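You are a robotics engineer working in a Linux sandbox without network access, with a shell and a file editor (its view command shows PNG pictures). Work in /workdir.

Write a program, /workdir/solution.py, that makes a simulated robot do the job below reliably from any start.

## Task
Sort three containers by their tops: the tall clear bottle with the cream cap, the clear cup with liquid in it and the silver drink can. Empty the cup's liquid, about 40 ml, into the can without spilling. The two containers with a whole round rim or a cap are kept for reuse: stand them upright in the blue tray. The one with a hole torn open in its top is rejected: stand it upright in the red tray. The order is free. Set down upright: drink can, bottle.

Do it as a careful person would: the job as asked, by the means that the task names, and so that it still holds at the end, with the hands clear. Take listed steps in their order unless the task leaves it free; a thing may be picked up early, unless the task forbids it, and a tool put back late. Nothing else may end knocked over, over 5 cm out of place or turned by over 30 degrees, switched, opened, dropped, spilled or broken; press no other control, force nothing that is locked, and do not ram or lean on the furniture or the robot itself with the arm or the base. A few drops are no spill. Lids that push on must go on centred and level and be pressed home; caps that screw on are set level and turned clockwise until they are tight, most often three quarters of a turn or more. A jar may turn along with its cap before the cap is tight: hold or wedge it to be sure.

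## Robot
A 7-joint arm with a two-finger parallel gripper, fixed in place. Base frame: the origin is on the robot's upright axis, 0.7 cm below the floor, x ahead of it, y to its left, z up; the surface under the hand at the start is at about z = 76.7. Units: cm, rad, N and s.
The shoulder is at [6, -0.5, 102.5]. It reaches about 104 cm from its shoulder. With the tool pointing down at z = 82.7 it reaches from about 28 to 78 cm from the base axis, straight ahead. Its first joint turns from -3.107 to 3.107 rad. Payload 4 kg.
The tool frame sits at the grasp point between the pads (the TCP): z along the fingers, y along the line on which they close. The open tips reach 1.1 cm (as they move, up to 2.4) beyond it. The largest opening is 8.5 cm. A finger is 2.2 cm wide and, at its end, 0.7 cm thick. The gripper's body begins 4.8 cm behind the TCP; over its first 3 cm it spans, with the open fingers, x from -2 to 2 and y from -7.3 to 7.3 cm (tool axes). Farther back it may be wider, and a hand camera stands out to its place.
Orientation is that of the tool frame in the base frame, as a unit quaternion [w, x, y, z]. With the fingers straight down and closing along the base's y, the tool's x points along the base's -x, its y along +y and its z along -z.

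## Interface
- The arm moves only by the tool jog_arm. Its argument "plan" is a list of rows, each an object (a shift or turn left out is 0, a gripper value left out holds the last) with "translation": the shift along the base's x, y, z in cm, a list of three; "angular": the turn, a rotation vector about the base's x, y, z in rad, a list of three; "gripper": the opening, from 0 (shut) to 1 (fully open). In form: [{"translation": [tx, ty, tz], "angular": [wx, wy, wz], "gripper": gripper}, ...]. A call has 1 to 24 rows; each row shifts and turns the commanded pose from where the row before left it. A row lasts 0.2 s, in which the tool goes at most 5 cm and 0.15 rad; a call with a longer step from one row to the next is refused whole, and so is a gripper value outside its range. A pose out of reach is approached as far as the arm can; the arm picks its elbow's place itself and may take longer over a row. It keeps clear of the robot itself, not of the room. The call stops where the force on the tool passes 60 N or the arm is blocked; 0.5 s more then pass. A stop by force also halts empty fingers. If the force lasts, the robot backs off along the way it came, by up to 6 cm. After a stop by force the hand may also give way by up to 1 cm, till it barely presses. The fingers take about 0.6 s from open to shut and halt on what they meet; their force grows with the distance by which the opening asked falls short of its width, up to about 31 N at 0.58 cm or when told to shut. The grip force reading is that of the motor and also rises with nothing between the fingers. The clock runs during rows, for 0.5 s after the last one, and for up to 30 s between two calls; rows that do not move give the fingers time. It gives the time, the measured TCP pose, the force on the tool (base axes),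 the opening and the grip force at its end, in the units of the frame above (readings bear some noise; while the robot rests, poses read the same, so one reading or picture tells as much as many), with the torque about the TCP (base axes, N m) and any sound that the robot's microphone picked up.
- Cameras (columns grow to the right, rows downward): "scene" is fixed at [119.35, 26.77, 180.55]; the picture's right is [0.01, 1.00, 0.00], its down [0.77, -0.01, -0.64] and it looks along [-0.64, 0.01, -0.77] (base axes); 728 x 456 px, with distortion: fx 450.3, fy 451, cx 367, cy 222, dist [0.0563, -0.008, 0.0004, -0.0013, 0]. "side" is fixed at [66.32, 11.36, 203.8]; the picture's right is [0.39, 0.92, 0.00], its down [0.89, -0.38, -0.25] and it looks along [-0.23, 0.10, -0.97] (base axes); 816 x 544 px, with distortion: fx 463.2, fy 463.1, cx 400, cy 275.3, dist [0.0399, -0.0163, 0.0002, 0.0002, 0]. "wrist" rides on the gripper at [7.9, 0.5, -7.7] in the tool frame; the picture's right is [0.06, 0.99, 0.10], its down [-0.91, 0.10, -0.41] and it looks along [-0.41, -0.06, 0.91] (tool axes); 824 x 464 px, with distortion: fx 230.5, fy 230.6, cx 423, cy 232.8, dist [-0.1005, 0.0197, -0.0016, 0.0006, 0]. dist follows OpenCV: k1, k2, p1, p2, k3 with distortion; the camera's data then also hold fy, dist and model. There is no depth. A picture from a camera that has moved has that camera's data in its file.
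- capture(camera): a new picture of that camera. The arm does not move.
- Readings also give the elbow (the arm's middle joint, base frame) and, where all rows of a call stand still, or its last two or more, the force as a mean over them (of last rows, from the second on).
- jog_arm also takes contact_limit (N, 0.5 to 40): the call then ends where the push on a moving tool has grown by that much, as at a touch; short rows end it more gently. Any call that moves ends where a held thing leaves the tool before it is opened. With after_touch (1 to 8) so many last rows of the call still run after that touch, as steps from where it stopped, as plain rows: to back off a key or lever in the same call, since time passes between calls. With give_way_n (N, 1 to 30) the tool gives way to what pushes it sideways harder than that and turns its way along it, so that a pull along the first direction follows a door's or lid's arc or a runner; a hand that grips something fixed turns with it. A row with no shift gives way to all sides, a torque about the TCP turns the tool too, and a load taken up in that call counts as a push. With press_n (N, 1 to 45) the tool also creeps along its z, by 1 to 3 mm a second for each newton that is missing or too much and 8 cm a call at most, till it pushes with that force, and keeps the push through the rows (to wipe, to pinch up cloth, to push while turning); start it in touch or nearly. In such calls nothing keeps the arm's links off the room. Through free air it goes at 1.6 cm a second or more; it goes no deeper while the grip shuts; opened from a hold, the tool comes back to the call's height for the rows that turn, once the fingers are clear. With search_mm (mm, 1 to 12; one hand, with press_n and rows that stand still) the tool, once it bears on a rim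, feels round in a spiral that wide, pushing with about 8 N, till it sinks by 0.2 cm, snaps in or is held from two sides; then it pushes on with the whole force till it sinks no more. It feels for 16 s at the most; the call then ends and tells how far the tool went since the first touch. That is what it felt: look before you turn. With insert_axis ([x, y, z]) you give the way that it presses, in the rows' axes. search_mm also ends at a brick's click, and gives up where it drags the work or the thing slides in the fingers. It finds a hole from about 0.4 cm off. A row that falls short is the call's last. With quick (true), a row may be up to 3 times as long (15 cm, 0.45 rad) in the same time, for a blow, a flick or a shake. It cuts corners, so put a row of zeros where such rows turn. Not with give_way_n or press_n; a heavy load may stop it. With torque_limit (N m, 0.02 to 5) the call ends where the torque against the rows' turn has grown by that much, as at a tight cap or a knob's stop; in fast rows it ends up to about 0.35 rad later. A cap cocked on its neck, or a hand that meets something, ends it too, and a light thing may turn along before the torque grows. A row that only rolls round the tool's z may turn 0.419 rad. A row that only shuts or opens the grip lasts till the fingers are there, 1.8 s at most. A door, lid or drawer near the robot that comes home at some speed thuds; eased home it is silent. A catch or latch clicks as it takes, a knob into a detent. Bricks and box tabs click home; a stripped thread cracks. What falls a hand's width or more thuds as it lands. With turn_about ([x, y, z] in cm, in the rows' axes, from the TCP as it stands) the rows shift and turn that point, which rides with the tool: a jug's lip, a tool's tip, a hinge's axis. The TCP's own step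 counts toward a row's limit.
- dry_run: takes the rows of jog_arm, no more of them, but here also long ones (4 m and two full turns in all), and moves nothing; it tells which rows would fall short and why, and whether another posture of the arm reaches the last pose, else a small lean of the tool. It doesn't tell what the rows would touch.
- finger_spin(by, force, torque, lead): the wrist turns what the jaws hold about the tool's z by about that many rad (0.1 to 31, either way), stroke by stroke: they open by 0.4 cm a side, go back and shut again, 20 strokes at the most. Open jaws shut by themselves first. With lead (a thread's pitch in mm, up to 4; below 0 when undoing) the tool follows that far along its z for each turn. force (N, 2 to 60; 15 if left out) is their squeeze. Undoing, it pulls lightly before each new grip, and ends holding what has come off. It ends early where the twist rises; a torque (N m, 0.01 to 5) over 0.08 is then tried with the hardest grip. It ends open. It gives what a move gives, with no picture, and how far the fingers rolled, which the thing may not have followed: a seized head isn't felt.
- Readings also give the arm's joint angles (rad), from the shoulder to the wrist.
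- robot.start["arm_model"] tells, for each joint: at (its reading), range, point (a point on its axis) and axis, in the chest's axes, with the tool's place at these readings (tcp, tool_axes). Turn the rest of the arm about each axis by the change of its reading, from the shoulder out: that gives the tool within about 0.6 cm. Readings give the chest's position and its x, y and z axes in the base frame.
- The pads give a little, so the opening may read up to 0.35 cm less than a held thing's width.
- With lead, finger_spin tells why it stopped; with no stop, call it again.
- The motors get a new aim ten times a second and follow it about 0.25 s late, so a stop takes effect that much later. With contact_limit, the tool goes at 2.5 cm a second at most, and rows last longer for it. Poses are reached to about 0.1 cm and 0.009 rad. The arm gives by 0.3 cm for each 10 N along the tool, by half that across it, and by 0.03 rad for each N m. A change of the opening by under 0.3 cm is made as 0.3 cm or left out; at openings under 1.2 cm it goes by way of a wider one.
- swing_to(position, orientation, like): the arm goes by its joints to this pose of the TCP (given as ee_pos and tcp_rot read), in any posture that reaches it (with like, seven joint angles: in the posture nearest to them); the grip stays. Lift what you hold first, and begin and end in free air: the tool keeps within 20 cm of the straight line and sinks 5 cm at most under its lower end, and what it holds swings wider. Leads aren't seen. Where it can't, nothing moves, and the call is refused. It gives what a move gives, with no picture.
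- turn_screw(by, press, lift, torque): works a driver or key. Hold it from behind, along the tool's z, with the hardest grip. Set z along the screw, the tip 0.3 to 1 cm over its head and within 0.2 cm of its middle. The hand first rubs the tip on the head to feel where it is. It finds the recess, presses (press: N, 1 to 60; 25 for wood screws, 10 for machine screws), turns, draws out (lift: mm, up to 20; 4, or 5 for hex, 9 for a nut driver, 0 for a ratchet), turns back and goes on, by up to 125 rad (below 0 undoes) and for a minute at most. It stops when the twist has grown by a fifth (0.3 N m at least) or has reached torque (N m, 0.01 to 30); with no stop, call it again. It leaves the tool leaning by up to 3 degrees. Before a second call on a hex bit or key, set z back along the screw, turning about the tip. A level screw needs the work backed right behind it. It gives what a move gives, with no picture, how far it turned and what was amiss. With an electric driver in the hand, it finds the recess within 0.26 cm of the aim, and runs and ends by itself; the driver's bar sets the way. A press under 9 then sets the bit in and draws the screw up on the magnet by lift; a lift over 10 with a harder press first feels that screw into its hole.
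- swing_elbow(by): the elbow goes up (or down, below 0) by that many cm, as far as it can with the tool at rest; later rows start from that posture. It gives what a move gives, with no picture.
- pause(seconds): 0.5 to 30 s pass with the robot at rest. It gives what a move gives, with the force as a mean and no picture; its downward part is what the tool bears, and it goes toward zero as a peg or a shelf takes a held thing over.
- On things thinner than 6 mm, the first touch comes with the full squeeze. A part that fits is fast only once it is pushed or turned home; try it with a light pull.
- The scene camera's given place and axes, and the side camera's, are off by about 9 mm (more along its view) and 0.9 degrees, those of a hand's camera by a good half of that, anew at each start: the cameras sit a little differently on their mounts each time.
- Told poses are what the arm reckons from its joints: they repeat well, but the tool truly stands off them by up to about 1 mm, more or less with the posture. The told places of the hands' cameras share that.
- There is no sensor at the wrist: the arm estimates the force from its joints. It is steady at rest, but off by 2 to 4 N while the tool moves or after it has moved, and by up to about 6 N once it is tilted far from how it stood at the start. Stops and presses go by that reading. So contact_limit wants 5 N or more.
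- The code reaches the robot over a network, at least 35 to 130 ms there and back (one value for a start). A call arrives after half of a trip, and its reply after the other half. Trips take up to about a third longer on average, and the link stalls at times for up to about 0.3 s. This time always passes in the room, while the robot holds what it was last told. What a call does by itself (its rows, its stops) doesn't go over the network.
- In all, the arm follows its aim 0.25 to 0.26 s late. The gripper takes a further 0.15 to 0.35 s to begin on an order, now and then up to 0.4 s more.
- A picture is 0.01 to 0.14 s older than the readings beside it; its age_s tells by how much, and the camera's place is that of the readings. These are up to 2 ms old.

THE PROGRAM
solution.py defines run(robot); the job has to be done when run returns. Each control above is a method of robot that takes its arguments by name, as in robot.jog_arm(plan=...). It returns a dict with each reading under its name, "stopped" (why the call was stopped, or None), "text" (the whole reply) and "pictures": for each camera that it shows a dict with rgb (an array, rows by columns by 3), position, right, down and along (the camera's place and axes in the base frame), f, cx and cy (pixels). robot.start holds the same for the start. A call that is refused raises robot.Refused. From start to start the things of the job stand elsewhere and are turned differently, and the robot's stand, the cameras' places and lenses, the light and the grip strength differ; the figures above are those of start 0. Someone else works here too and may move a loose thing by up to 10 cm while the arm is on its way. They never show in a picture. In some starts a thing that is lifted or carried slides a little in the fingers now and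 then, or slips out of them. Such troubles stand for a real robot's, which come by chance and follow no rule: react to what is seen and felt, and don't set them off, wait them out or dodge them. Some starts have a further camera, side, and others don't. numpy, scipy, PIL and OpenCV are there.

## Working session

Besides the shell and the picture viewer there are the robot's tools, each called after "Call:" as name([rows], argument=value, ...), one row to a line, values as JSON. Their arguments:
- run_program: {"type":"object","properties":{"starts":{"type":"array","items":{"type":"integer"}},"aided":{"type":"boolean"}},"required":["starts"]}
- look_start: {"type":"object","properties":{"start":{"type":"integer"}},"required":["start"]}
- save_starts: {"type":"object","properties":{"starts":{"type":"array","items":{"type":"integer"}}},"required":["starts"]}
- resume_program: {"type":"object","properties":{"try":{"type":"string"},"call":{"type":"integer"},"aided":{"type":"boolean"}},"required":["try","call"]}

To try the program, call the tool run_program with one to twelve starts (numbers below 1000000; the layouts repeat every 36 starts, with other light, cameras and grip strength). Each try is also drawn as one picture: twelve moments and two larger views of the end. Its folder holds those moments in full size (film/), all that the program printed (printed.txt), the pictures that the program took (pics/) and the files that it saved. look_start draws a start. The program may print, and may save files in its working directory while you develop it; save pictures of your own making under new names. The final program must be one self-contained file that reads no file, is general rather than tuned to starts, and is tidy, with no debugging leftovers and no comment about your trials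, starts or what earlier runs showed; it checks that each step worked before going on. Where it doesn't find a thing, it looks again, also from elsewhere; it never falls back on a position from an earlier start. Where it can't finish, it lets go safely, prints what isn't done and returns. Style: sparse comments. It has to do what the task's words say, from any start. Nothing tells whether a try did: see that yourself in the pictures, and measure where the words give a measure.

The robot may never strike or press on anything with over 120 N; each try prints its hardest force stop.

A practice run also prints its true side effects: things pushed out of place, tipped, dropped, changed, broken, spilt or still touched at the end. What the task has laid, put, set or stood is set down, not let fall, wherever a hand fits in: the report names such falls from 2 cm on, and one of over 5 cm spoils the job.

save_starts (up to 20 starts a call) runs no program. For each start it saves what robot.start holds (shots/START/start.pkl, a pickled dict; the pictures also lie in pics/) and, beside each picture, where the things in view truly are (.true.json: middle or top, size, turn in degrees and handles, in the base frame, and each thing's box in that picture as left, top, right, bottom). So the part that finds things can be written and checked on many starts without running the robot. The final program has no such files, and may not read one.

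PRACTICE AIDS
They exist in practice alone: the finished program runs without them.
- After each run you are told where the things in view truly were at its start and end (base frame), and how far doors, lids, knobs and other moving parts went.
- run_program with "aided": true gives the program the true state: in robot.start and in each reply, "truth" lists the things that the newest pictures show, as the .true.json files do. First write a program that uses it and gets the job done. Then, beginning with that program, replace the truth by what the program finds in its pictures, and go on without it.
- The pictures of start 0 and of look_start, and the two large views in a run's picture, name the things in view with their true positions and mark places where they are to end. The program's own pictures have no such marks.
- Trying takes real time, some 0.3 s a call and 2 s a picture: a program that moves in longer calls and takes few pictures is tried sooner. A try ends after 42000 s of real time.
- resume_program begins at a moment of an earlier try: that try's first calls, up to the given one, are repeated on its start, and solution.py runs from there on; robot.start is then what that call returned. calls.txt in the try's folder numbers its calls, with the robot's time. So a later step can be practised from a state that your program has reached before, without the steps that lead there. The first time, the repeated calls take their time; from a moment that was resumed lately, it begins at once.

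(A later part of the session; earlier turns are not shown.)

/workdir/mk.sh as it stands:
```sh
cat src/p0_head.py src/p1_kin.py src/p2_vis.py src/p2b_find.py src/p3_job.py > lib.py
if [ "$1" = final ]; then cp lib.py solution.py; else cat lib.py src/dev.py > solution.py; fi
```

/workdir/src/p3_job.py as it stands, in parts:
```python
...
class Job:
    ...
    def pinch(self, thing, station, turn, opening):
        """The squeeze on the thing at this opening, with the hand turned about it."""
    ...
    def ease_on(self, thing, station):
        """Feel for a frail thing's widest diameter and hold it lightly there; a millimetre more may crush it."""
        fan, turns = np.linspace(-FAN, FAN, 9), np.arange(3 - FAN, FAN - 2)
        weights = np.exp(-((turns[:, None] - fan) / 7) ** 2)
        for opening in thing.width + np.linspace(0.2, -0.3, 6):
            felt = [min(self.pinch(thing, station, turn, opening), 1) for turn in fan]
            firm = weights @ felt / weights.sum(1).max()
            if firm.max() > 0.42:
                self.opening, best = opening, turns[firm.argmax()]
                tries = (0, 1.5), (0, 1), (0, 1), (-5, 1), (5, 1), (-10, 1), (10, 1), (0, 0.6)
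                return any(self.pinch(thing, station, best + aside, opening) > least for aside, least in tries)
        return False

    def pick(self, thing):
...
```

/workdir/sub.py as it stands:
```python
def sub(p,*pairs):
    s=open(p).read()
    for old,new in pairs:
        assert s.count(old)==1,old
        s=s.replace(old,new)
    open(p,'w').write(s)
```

```bash
cd /workdir && for d in runs/037_* runs/035_start{29,24,2,6}; do echo $d; grep "# pinch" $d/log.txt | awk '{printf "%.1f ",$NF; if(NR%9==0) printf "| "}'; echo;  grep -o "g 5\.[3-7][0-9]* " $d/log.txt | uniq -c | tr -s ' \n' ' '; grep -o "g 3\.[0-3][0-9]* [0-9.]*" $d/log.txt | sed -n 2p; done; sed -n '/approach can/,$p' runs/037_start341623/log.txt | grep "g 5\.[3-7]" | sed 's/ q \[[^]]*\]//' | head -20
```

```text
runs/037_start341623
0.1 0.1 0.0 0.0 0.0 0.1 0.1 0.0 0.0 | 0.1 0.4 0.1 0.1 0.0 0.0 0.0 0.1 0.0 | 1.2 1.3 1.3 1.8 0.1 1.6 1.6 1.2 1.4 | 2.7 
 9 g 5.65 9 g 5.52 1 g 5.44 2 g 5.48 2 g 5.4 2 g 5.44 2 g 5.48 8 g 5.44 g 3.19 42.8
runs/037_start738496
0.1 0.0 0.1 0.1 0.1 0.0 0.1 0.1 0.1 | 0.1 0.1 0.1 0.3 0.2 0.1 0.2 0.1 0.1 | 0.9 0.0 0.1 1.2 1.8 4.0 0.7 0.3 0.3 | 2.1 
 9 g 5.64 9 g 5.51 3 g 5.45 2 g 5.48 4 g 5.45 7 g 5.48 g 3.2 89.2
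runs/035_start29
0.3 0.0 0.1 0.1 0.1 0.0 0.1 0.0 0.3 | 0.0 0.0 0.1 0.1 0.6 0.1 0.1 0.1 0.1 | 2.0 1.0 2.3 0.1 1.3 2.1 1.5 1.1 1.5 | 3.2 
 9 g 5.64 4 g 5.52 1 g 5.55 1 g 5.52 1 g 5.55 1 g 5.52 1 g 5.55 2 g 5.49 2 g 5.39 2 g 5.42 2 g 5.49 1 g 5.39 7 g 5.42 g 3.16 65.5
runs/035_start24
0.2 0.3 0.4 0.3 0.4 0.0 0.0 0.1 0.1 | 0.4 0.2 0.3 0.3 0.2 0.0 0.3 0.1 0.2 | 0.2 0.9 1.0 0.9 0.3 0.1 0.2 0.9 1.0 | 1.4 0.8 1.4 
 5 g 5.63 4 g 5.69 1 g 5.56 2 g 5.47 6 g 5.53 1 g 5.44 6 g 5.47 1 g 5.44 10 g 5.47 g 3.17 19.2
runs/035_start2
0.1 0.4 0.1 0.3 0.2 0.0 0.2 0.3 0.4 | 0.2 0.2 0.1 0.3 0.0 0.1 0.2 0.0 0.3 | 0.1 1.2 1.3 1.0 2.6 0.0 0.9 1.6 2.2 | 1.0 3.6 
 9 g 5.64 9 g 5.51 2 g 5.44 2 g 5.47 2 g 5.41 2 g 5.44 2 g 5.47 7 g 5.44 g 3.2 75.6
runs/035_start6
0.1 0.0 0.1 0.0 0.0 0.1 0.1 0.1 0.1 | 0.1 0.1 0.0 0.0 0.0 0.1 0.1 0.1 0.0 | 0.1 0.0 0.5 2.7 0.5 1.6 0.1 1.3 0.7 | 2.2 
 9 g 5.63 9 g 5.57 2 g 5.44 3 g 5.47 1 g 5.44 1 g 5.41 1 g 5.44 1 g 5.47 7 g 5.44 g 3.2 19.8
129 jog_arm 307.0 [39.35, 9.14, 87.39] F [-1.2, 1.4, 1.4] g 5.65 0.1  
134 jog_arm 313.6 [39.34, 9.14, 87.35] F [-1.0, 0.3, 0.8] g 5.65 0.1  
139 jog_arm 319.9 [39.35, 9.13, 87.39] F [-1.9, 0.0, 0.6] g 5.65 0.1  
144 jog_arm 326.3 [39.28, 9.03, 87.37] F [-1.6, 0.4, 0.5] g 5.65 0.0  
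149 jog_arm 332.8 [39.25, 9.09, 87.33] F [-2.0, 0.3, 0.6] g 5.65 0.0  
154 jog_arm 339.4 [39.25, 9.07, 87.38] F [-2.0, -0.2, 0.5] g 5.65 0.1  
159 jog_arm 345.7 [39.24, 9.03, 87.39] F [-2.2, 0.6, -0.7] g 5.65 0.1  
164 jog_arm 352.1 [39.19, 8.98, 87.36] F [-2.4, -0.1, 1.0] g 5.65 0.0  
169 jog_arm 358.4 [39.2, 8.96, 87.38] F [-2.5, -0.4, 1.1] g 5.65 0.0  
174 jog_arm 365.8 [39.42, 9.2, 87.42] F [-2.2, 0.8, 1.3] g 5.52 0.0  
179 jog_arm 372.4 [39.4, 9.19, 87.38] F [-2.3, 0.5, 2.7] g 5.52 0.2  
184 jog_arm 378.5 [39.36, 9.16, 87.38] F [-1.6, 0.3, 2.7] g 5.52 0.2  
189 jog_arm 384.9 [39.31, 9.08, 87.34] F [-1.9, 0.7, 2.2] g 5.52 0.0  
194 jog_arm 391.4 [39.29, 9.08, 87.41] F [-1.9, 1.1, 1.8] g 5.52 0.0  
199 jog_arm 397.8 [39.25, 9.08, 87.38] F [-2.4, -0.3, 1.2] g 5.52 0.0  
204 jog_arm 404.2 [39.24, 9.03, 87.39] F [-1.6, -0.2, 1.9] g 5.52 0.1  
209 jog_arm 410.6 [39.2, 9.02, 87.36] F [-1.7, 0.3, 1.6] g 5.52 0.1  
214 jog_arm 416.9 [39.17, 8.97, 87.39] F [-1.8, -0.2, 0.3] g 5.52 0.1  
219 jog_arm 424.3 [39.36, 9.2, 87.39] F [-1.2, 0.3, 2.4] g 5.44 1.5  
224 jog_arm 430.8 [39.36, 9.15, 87.4] F [-1.8, 0.5, 1.4] g 5.48 1.2  
```

```bash
cd /workdir && python - <<'E'
from sub import sub
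sub('src/p3_job.py',
("""        for opening in thing.width + np.linspace(0.2, -0.3, 6):
            felt = [min(self.pinch(thing, station, turn, opening), 1) for turn in fan]
            firm = weights @ felt / weights.sum(1).max()
            if firm.max() > 0.42:
                self.opening, best = opening, turns[firm.argmax()]
                tries = (0, 1.5), (0, 1), (0, 1), (-5, 1), (5, 1), (-10, 1), (10, 1), (0, 0.6)
                return any(self.pinch(thing, station, best + aside, opening) > least for aside, least in tries)
        return False
""","""        tries = (0, 1.5), (0, 1), (0, 1), (-5, 1), (5, 1), (-10, 1), (10, 1), (0, 0.7)
        for opening in thing.width + np.linspace(0.2, -0.3, 6):
            felt = [min(self.pinch(thing, station, turn, opening), 1) for turn in fan]
            firm = weights @ felt / weights.sum(1).max()
            if firm.max() > 0.35:
                self.opening, best = opening, turns[firm.argmax()]
                if any(self.pinch(thing, station, best + aside, opening) > least for aside, least in tries):
                    return True
                if max(felt) > 0.8:
                    break
        return False
"""))
E
sh mk.sh final && cp solution.py final_v45.py && python -c "import solution" && awk 'length>120' solution.py; grep -n "open(\|pickle\|truth\|SPY" solution.py; python plantest.py > /tmp/pt_after.txt; grep -c NO /tmp/pt_after.txt; md5sum solution.py
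```

```text
0
c87ed3cb425e94c20bf9cde41f1f60d8  solution.py
```

Call:
run_program(starts=[815061,232610,452414,352804,25799,426426,489780,196162,172242,311569])

```text
start 815061: the simulator could not run this start; take another

start 232610: the simulator could not run this start; take another

start 452414: the simulator could not run this start; take another

start 352804: the simulator could not run this start; take another

start 25799: the simulator could not run this start; take another

start 426426: the simulator could not run this start; take another

start 489780: the simulator could not run this start; take another

start 196162: the simulator could not run this start; take another

start 172242: the simulator could not run this start; take another

start 311569: the simulator could not run this start; take another
```

```bash
cd /workdir; df -h /workdir /tmp | cat; free -m; ps aux --sort=-%mem | head -6 | cut -c1-160; ls -d runs/04[5-9]* 2>/dev/null; ls -la runs/045_start815061 2>/dev/null
```

```text
Filesystem      Size  Used Avail Use% Mounted on
/dev/vda        252G  8.9G   73G  11% /
/dev/vda        252G  8.9G   73G  11% /
               total        used        free      shared  buff/cache   available
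Mem:            3984         356        3573          13         292        3627
Swap:              0           0           0
USER       PID %CPU %MEM    VSZ   RSS TTY      STAT START   TIME COMMAND
root         1  0.4  0.3  66428 14020 ?        S<Ll 09:10   2:54 /process_api --firecracker-init --addr 0.0.0.0:2024 --max-ws-buffer-size 32768 --block-local-co
agent    15799  0.0  0.1   7112  4232 ?        R    20:18   0:00 ps aux --sort=-%mem
agent      449  0.0  0.0   6164  3660 ?        Ss   09:10   0:00 bash /dev/fd/3
agent    15792  0.0  0.0   6164  3412 ?        S    20:18   0:00 bash /dev/fd/3
runs/045_start172242
runs/045_start196162
runs/045_start232610
runs/045_start25799
runs/045_start311569
runs/045_start352804
runs/045_start426426
runs/045_start452414
runs/045_start489780
runs/045_start815061
total 68
drwxr-xr-x   4 agent agent  4096 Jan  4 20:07 .
drwxr-xr-x 178 agent agent  4096 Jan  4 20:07 ..
drwxr-xr-x   2 agent agent  4096 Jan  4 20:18 .link
drwxr-xr-x   2 agent agent  4096 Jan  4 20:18 pics
-rw-r--r--   1 agent agent     0 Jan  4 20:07 printed.txt
-rw-r--r--   1 agent agent 50760 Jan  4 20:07 solution.py
```

Call:
run_program(starts=[77201])

```text
start 77201: the program ran to its end; ended at 600 s after 327 calls; force stops 0; side effects: none; picture: runs/046_start77201/film.png
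truly, at the start (base frame, cm): alcohol dipping cup middle [41.6, -6.7, 78.9], turned -164.0 degrees; empty drink can middle [28.5, 4.5, 83.2], turned 119.0 degrees; blue sorting tray middle [49.4, 19.0, 77.9], turned -108.0 degrees; red sorting tray middle [37.3, 44.4, 77.9], turned 121.0 degrees; alcohol bottle middle [86.5, 1.0, 85.5], turned -163.0 degrees
truly, at the end (base frame, cm): alcohol dipping cup middle [53.8, 17.6, 79.3], turned -114.0 degrees; empty drink can middle [37.4, 44.2, 83.6], turned -163.0 degrees; blue sorting tray middle [49.4, 19.0, 77.9], turned -108.0 degrees; red sorting tray middle [37.3, 44.4, 77.9], turned 121.0 degrees; alcohol bottle middle [45.0, 20.3, 84.7], turned -156.0 degrees; bottle cap middle [45.0, 20.3, 92.9], turned -156.0 degrees; grey USB plug middle [63.0, 3.7, 83.2], turned -7.0 degrees; grey heating plate plug middle [55.3, 4.6, 79.1], turned -7.0 degrees; white tablet frame middle [75.1, 23.5, 77.5], turned -108.0 degrees; white phone charger middle [63.0, 3.7, 80.2], turned -7.0 degrees; power strip switch middle [59.3, 4.1, 78.8], turned to -11.0 degrees (shut -11.0, open 11.0); beige rag middle [65.9, 44.1, 76.0], its own corners [[60.1, 51.3, 76.0], [57.5, 41.8, 76.0], [71.6, 37.2, 76.0], [74.2, 46.7, 76.0]], 100% lying open; yellow power strip middle [60.8, 4.0, 77.3], turned -7.0 degrees; black iron plug middle [66.6, 3.3, 79.1], turned -7.0 degrees; tweezer leaf middle [79.6, 38.6, 77.8], turned to -0.0 degrees (shut 0.0, open 4.0); curved tweezers middle [79.8, 38.6, 77.4], turned -73.0 degrees
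truly, parts that move: heating plate switch turns from -11 (shut) to 11 (open) degrees: -11 at the start, -11 to -11 on the way, -11 at the end; power strip switch turns from -11 (shut) to 11 (open) degrees: -11 at the start, -11 to -11 on the way, -11 at the end; pliers handle turns from 0 (shut) to 32 (open) degrees: 0 at the start, 0 to 0 on the way, 0 at the end; tweezer leaf turns from 0 (shut) to 4 (open) degrees: -0 at the start, -0 to -0 on the way, -0 at the end; soldering iron switch turns from -11 (shut) to 11 (open) degrees: -11 at the start, -11 to -11 on the way, -11 at the end
```

```bash
cd /workdir && for d in runs/045_*; do echo $d $(ls $d/pics | grep -c png) $(wc -c < $d/printed.txt); done
```

```text
runs/045_start172242 33 0
runs/045_start196162 33 0
runs/045_start232610 33 0
runs/045_start25799 33 0
runs/045_start311569 32 0
runs/045_start352804 33 0
runs/045_start426426 33 0
runs/045_start452414 33 0
runs/045_start489780 31 0
runs/045_start815061 30 0
```

Call:
run_program(starts=[391836,355855,711807,691787,4323,703409])

```text
start 391836: the program ran to its end; ended at 584 s after 331 calls; force stops 0; side effects: none; picture: runs/047_start391836/film.png
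truly, at the start (base frame, cm): alcohol dipping cup middle [35.1, -9.7, 78.9], turned -67.0 degrees; empty drink can middle [35.9, 6.6, 83.2], turned 151.0 degrees; blue sorting tray middle [32.7, 24.0, 77.9], turned -76.0 degrees; red sorting tray middle [34.2, 51.6, 77.9], turned 106.0 degrees; alcohol bottle middle [84.0, 19.0, 85.5], turned -152.0 degrees; grey heating plate cord middle [54.9, -9.8, 76.6]
truly, at the end (base frame, cm): alcohol dipping cup middle [37.3, 25.1, 79.3], turned 40.0 degrees; empty drink can middle [34.3, 51.6, 83.6], turned -122.0 degrees; blue sorting tray middle [32.7, 24.0, 77.9], turned -76.0 degrees; red sorting tray middle [34.2, 51.6, 77.9], turned 106.0 degrees; alcohol bottle middle [28.3, 22.7, 84.7], turned -90.0 degrees; bottle cap middle [28.3, 22.7, 92.9], turned -90.0 degrees; grey heating plate plug middle [52.7, 16.5, 79.0], turned 4.0 degrees; power strip switch middle [56.7, 16.8, 78.8], turned to -11.0 degrees (shut -11.0, open 11.0); grey USB plug middle [60.4, 17.1, 83.2], turned 4.0 degrees; white phone charger middle [60.4, 17.1, 80.1], turned 4.0 degrees; yellow power strip middle [58.2, 16.9, 77.3], turned 4.0 degrees; white charging lead middle [60.1, 8.3, 80.0]; black iron plug middle [64.0, 17.3, 79.0], turned 4.0 degrees; grey heating plate cord middle [54.9, -9.8, 76.6]
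truly, parts that move: heating plate switch turns from -11 (shut) to 11 (open) degrees: -11 at the start, -11 to -11 on the way, -11 at the end; power strip switch turns from -11 (shut) to 11 (open) degrees: -11 at the start, -11 to -11 on the way, -11 at the end; pliers handle turns from 0 (shut) to 32 (open) degrees: -0 at the start, -0 to -0 on the way, -0 at the end; tweezer leaf turns from 0 (shut) to 4 (open) degrees: -0 at the start, -0 to -0 on the way, -0 at the end; soldering iron switch turns from -11 (shut) to 11 (open) degrees: -11 at the start, -11 to -11 on the way, -11 at the end; parts scale tare button slides from 0 (shut) to 2 (open) mm: -0 at the start, -0 to -0 on the way, -0 at the end

start 355855: the program ran to its end; ended at 578 s after 335 calls; force stops 0; side effects: none; picture: runs/047_start355855/film.png
truly, at the start (base frame, cm): alcohol dipping cup middle [46.1, -3.1, 79.5], turned -95.0 degrees; empty drink can middle [40.4, 6.9, 83.8], turned -3.0 degrees; blue sorting tray middle [35.6, 33.0, 78.5], turned -142.0 degrees; red sorting tray middle [34.1, 60.3, 78.5], turned 71.0 degrees; alcohol bottle middle [86.2, 19.4, 86.1], turned -155.0 degrees
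truly, at the end (base frame, cm): alcohol dipping cup middle [32.8, 36.6, 79.9], turned -56.0 degrees; empty drink can middle [34.0, 60.4, 84.2], turned 33.0 degrees; blue sorting tray middle [35.6, 33.0, 78.5], turned -142.0 degrees; red sorting tray middle [34.1, 60.3, 78.5], turned 71.0 degrees; alcohol bottle middle [38.3, 29.2, 85.3], turned -105.0 degrees; bottle cap middle [38.3, 29.2, 93.5], turned -105.0 degrees; grey heating plate plug middle [54.8, 18.4, 79.6], turned 1.0 degrees; power strip switch middle [58.9, 18.5, 79.4], turned to -11.0 degrees (shut -11.0, open 11.0); grey USB plug middle [62.6, 18.6, 83.8], turned 1.0 degrees; white phone charger middle [62.6, 18.6, 80.7], turned 1.0 degrees; yellow power strip middle [60.4, 18.5, 77.9], turned 1.0 degrees
truly, parts that move: heating plate switch turns from -11 (shut) to 11 (open) degrees: -11 at the start, -11 to -11 on the way, -11 at the end; power strip switch turns from -11 (shut) to 11 (open) degrees: -11 at the start, -11 to -11 on the way, -11 at the end; pliers handle turns from 0 (shut) to 32 (open) degrees: 0 at the start, 0 to 0 on the way, 0 at the end; tweezer leaf turns from 0 (shut) to 4 (open) degrees: -0 at the start, -0 to -0 on the way, -0 at the end; soldering iron switch turns from -11 (shut) to 11 (open) degrees: -11 at the start, -11 to -11 on the way, -11 at the end; parts scale tare button slides from 0 (shut) to 2 (open) mm: -0 at the start, -0 to -0 on the way, -0 at the end

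start 711807: the program ran to its end; ended at 966 s after 511 calls; force stops 0; side effects: alcohol bottle tipped; alcohol bottle was dropped, not set down; picture: runs/047_start711807/film.png
truly, at the start (base frame, cm): alcohol dipping cup middle [44.4, -3.7, 78.1], turned -173.0 degrees; empty drink can middle [26.8, 14.5, 82.4], turned -76.0 degrees; blue sorting tray middle [39.3, 34.2, 77.1], turned 111.0 degrees; red sorting tray middle [30.2, 58.7, 77.1], turned 137.0 degrees; alcohol bottle middle [84.7, 22.2, 84.7], turned -154.0 degrees
truly, at the end (base frame, cm): alcohol dipping cup middle [43.9, 36.1, 78.5], turned -108.0 degrees; empty drink can middle [30.3, 58.7, 82.8], turned 5.0 degrees; blue sorting tray middle [39.3, 34.2, 77.1], turned 111.0 degrees; red sorting tray middle [30.2, 58.7, 77.1], turned 137.0 degrees; alcohol bottle middle [83.9, 33.3, 79.7], turned -176.0 degrees; grey heating plate plug middle [53.3, 21.0, 78.2], turned 2.0 degrees; beige rag middle [57.9, 61.7, 75.1], its own corners [[51.1, 67.9, 75.2], [49.9, 58.1, 75.2], [64.5, 55.7, 75.1], [65.7, 65.5, 75.2]], 100% lying open; grey USB plug middle [61.1, 21.3, 82.4], turned 2.0 degrees; power strip switch middle [57.4, 21.2, 78.0], turned to -11.0 degrees (shut -11.0, open 11.0); white phone charger middle [61.1, 21.3, 79.3], turned 2.0 degrees; yellow power strip middle [58.9, 21.2, 76.5], turned 2.0 degrees; white tablet frame middle [71.1, 42.0, 76.6], turned -102.0 degrees; black iron plug middle [64.7, 21.4, 78.2], turned 2.0 degrees; black glass surround middle [55.7, 74.5, 76.2], turned -121.0 degrees; tweezer leaf middle [72.2, 58.2, 76.9], turned to -0.0 degrees (shut 0.0, open 4.0); red pliers middle [61.0, 74.2, 76.5], turned 46.0 degrees
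truly, parts that move: heating plate switch turns from -11 (shut) to 11 (open) degrees: -11 at the start, -11 to -11 on the way, -11 at the end; power strip switch turns from -11 (shut) to 11 (open) degrees: -11 at the start, -11 to -11 on the way, -11 at the end; tweezer leaf turns from 0 (shut) to 4 (open) degrees: -0 at the start, -0 to -0 on the way, -0 at the end; soldering iron switch turns from -11 (shut) to 11 (open) degrees: -11 at the start, -11 to -11 on the way, -11 at the end; parts scale tare button slides from 0 (shut) to 2 (open) mm: -0 at the start, -0 to -0 on the way, -0 at the end; pliers handle turns from 0 (shut) to 32 (open) degrees: 0 at the start, 0 to 0 on the way, 0 at the end
Trouble: the bottle slipped out of the fingers.
Trouble: the bottle is no longer where it stood.
Trouble: the bottle was not found standing on the bench.
Trouble: the bottle was not found standing on the bench.
Trouble: the bottle was not found standing on the bench.
Trouble: the bottle was not found standing on the bench.
Not done: the bottle does not stand in the blue tray.

start 691787: the program ran to its end; ended at 665 s after 390 calls; force stops 0; side effects: none; picture: runs/047_start691787/film.png
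truly, at the start (base frame, cm): alcohol dipping cup middle [42.8, 7.6, 79.2], turned 2.0 degrees; empty drink can middle [30.9, 16.4, 83.4], turned 132.0 degrees; blue sorting tray middle [45.4, 36.7, 78.1], turned -74.0 degrees; red sorting tray middle [28.6, 61.9, 78.1], turned -9.0 degrees; alcohol bottle middle [86.6, 26.3, 85.7], turned -150.0 degrees
truly, at the end (base frame, cm): alcohol dipping cup middle [49.8, 38.1, 79.6], turned 71.0 degrees; empty drink can middle [28.8, 62.3, 83.8], turned -163.0 degrees; blue sorting tray middle [45.4, 36.7, 78.1], turned -74.0 degrees; red sorting tray middle [28.6, 61.9, 78.1], turned -9.0 degrees; alcohol bottle middle [40.9, 35.3, 84.9], turned -113.0 degrees; bottle cap middle [40.9, 35.3, 93.2], turned -113.0 degrees; grey heating plate plug middle [55.3, 23.0, 79.3], turned 6.0 degrees; grey USB plug middle [63.1, 23.8, 83.4], turned 6.0 degrees; power strip switch middle [59.4, 23.4, 79.0], turned to -11.0 degrees (shut -11.0, open 11.0); white phone charger middle [63.1, 23.8, 80.4], turned 6.0 degrees; yellow power strip middle [60.9, 23.5, 77.5], turned 6.0 degrees; black iron plug middle [66.7, 24.1, 79.3], turned 6.0 degrees; white charging lead middle [62.9, 14.9, 80.3]; white tablet frame middle [71.4, 43.9, 77.6], turned -101.0 degrees; dark green phone board middle [75.4, 24.7, 77.4], turned -84.0 degrees; cream side rail middle [76.3, 27.7, 77.5], turned -86.0 degrees
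truly, parts that move: heating plate switch turns from -11 (shut) to 11 (open) degrees: -11 at the start, -11 to -11 on the way, -11 at the end; power strip switch turns from -11 (shut) to 11 (open) degrees: -11 at the start, -11 to -11 on the way, -11 at the end; tweezer leaf turns from 0 (shut) to 4 (open) degrees: -0 at the start, -0 to -0 on the way, -0 at the end; pliers handle turns from 0 (shut) to 32 (open) degrees: -0 at the start, -0 to -0 on the way, -0 at the end; soldering iron switch turns from -11 (shut) to 11 (open) degrees: -11 at the start, -11 to -11 on the way, -11 at the end; parts scale tare button slides from 0 (shut) to 2 (open) mm: -0 at the start, -0 to -0 on the way, -0 at the end

start 4323: the program ran to its end; ended at 667 s after 391 calls; force stops 0; side effects: none; picture: runs/047_start4323/film.png
truly, at the start (base frame, cm): alcohol dipping cup middle [41.6, 1.2, 79.2], turned 148.0 degrees; empty drink can middle [42.7, 9.9, 83.5], turned 122.0 degrees; blue sorting tray middle [41.0, 29.6, 78.2], turned 96.0 degrees; red sorting tray middle [27.9, 50.7, 78.2], turned 8.0 degrees; alcohol bottle middle [83.4, 15.2, 85.8], turned -155.0 degrees
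truly, at the end (base frame, cm): alcohol dipping cup middle [45.7, 30.4, 79.6], turned 82.0 degrees; empty drink can middle [27.8, 50.9, 83.9], turned -156.0 degrees; blue sorting tray middle [41.2, 29.8, 78.2], turned 96.0 degrees; red sorting tray middle [27.9, 50.7, 78.2], turned 8.0 degrees; alcohol bottle middle [36.4, 29.3, 85.0], turned -113.0 degrees; bottle cap middle [36.4, 29.3, 93.2], turned -113.0 degrees; grey heating plate plug middle [51.9, 14.3, 79.4], turned 1.0 degrees; grey USB plug middle [59.7, 14.5, 83.5], turned 1.0 degrees; power strip switch middle [56.0, 14.4, 79.1], turned to -11.0 degrees (shut -11.0, open 11.0); white phone charger middle [59.7, 14.5, 80.5], turned 1.0 degrees; yellow power strip middle [57.5, 14.4, 77.6], turned 1.0 degrees; black iron plug middle [63.3, 14.5, 79.4], turned 1.0 degrees; white charging lead middle [58.8, 5.7, 80.3]; white tablet frame middle [69.6, 34.7, 77.7], turned -102.0 degrees; dark green phone board middle [72.1, 14.4, 77.5], turned -89.0 degrees; beige rag middle [56.9, 54.9, 76.3], its own corners [[50.1, 61.2, 76.3], [48.8, 51.4, 76.3], [63.5, 48.9, 76.3], [64.7, 58.6, 76.3]], 100% lying open
truly, parts that move: heating plate switch turns from -11 (shut) to 11 (open) degrees: -11 at the start, -11 to -11 on the way, -11 at the end; power strip switch turns from -11 (shut) to 11 (open) degrees: -11 at the start, -11 to -11 on the way, -11 at the end; pliers handle turns from 0 (shut) to 32 (open) degrees: 0 at the start, 0 to 0 on the way, 0 at the end; tweezer leaf turns from 0 (shut) to 4 (open) degrees: -0 at the start, -0 to -0 on the way, -0 at the end; soldering iron switch turns from -11 (shut) to 11 (open) degrees: -11 at the start, -11 to -11 on the way, -11 at the end; parts scale tare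 button slides from 0 (shut) to 2 (open) mm: -0 at the start, -0 to -0 on the way, -0 at the end

start 703409: the program ran to its end; ended at 608 s after 343 calls; force stops 0; side effects: none; picture: runs/047_start703409/film.png
truly, at the start (base frame, cm): alcohol dipping cup middle [40.1, -5.9, 79.2], turned -31.0 degrees; empty drink can middle [34.2, 9.8, 83.5], turned 53.0 degrees; blue sorting tray middle [44.4, 30.5, 78.2], turned 103.0 degrees; red sorting tray middle [29.4, 60.5, 78.2], turned -52.0 degrees; alcohol bottle middle [85.6, 18.5, 85.8], turned -152.0 degrees
truly, at the end (base frame, cm): alcohol dipping cup middle [48.9, 31.5, 79.6], turned -95.0 degrees; empty drink can middle [29.6, 60.4, 83.9], turned 129.0 degrees; blue sorting tray middle [44.4, 30.5, 78.2], turned 103.0 degrees; red sorting tray middle [29.4, 60.5, 78.2], turned -52.0 degrees; alcohol bottle middle [39.8, 29.4, 85.0], turned -154.0 degrees; bottle cap middle [39.8, 29.4, 93.2], turned -154.0 degrees; beige rag middle [57.2, 56.9, 76.2], its own corners [[50.2, 62.9, 76.3], [49.4, 53.1, 76.3], [64.1, 51.2, 76.2], [64.9, 61.0, 76.3]], 100% lying open; grey heating plate plug middle [54.3, 16.1, 79.3], turned 4.0 degrees; grey USB plug middle [62.1, 16.7, 83.5], turned 4.0 degrees; white tablet frame middle [71.8, 35.9, 77.7], turned -93.0 degrees; power strip switch middle [58.4, 16.4, 79.1], turned to -11.0 degrees (shut -11.0, open 11.0); white phone charger middle [62.1, 16.7, 80.4], turned 4.0 degrees; yellow power strip middle [59.9, 16.5, 77.6], turned 4.0 degrees; black iron plug middle [65.7, 16.9, 79.3], turned 4.0 degrees; tweezer leaf middle [71.7, 54.1, 78.0], turned to -0.0 degrees (shut 0.0, open 4.0); curved tweezers middle [71.9, 54.1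, 77.5], turned -62.0 degrees
truly, parts that move: heating plate switch turns from -11 (shut) to 11 (open) degrees: -11 at the start, -11 to -11 on the way, -11 at the end; power strip switch turns from -11 (shut) to 11 (open) degrees: -11 at the start, -11 to -11 on the way, -11 at the end; pliers handle turns from 0 (shut) to 32 (open) degrees: 0.1 at the start, 0.1 to 0.1 on the way, 0.1 at the end; tweezer leaf turns from 0 (shut) to 4 (open) degrees: -0 at the start, -0 to -0 on the way, -0 at the end; soldering iron switch turns from -11 (shut) to 11 (open) degrees: -11 at the start, -11 to -11 on the way, -11 at the end; parts scale tare button slides from 0 (shut) to 2 (open) mm: -0 at the start, -0 to -0 on the way, -0 at the end
```

```bash
cd /workdir && ls runs | tail -12 && ls runs/047_start711807 && cat runs/047_start711807/printed.txt && tail -45 runs/047_start711807/calls.txt | cut -c1-220
```

```text
045_start352804
045_start426426
045_start452414
045_start489780
045_start815061
046_start77201
047_start355855
047_start391836
047_start4323
047_start691787
047_start703409
047_start711807
calls.txt
film
film.png
pics
printed.txt
solution.py
Trouble: the bottle slipped out of the fingers.
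Trouble: the bottle is no longer where it stood.
Trouble: the bottle was not found standing on the bench.
Trouble: the bottle was not found standing on the bench.
Trouble: the bottle was not found standing on the bench.
Trouble: the bottle was not found standing on the bench.
Not done: the bottle does not stand in the blue tray.
467 887.4 s capture
468 900.1 s swing_to
469 902.3 s swing_to
470 906.0 s swing_to
471 906.1 s dry_run
472 907.2 s pause
473 907.4 s capture
474 910.2 s jog_arm
475 911.3 s pause
476 911.4 s capture
477 915.0 s swing_to
478 915.1 s dry_run
479 916.2 s pause
480 916.3 s capture
481 919.1 s jog_arm
482 920.2 s pause
483 920.3 s capture
484 925.5 s swing_to
485 925.6 s dry_run
486 926.7 s pause
487 926.8 s capture
488 930.0 s jog_arm
489 931.1 s pause
490 931.2 s capture
491 939.4 s jog_arm
492 940.8 s jog_arm
493 942.0 s jog_arm
494 943.4 s jog_arm
495 944.6 s jog_arm
496 946.0 s jog_arm
497 949.8 s swing_to
498 949.9 s dry_run
499 951.0 s pause
500 951.1 s capture
501 953.6 s jog_arm
502 954.7 s pause
503 954.8 s capture
504 957.9 s swing_to
505 958.0 s dry_run
506 959.1 s pause
507 959.2 s capture
508 962.1 s jog_arm
509 963.2 s pause
510 963.3 s capture
511 965.7 s jog_arm
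```

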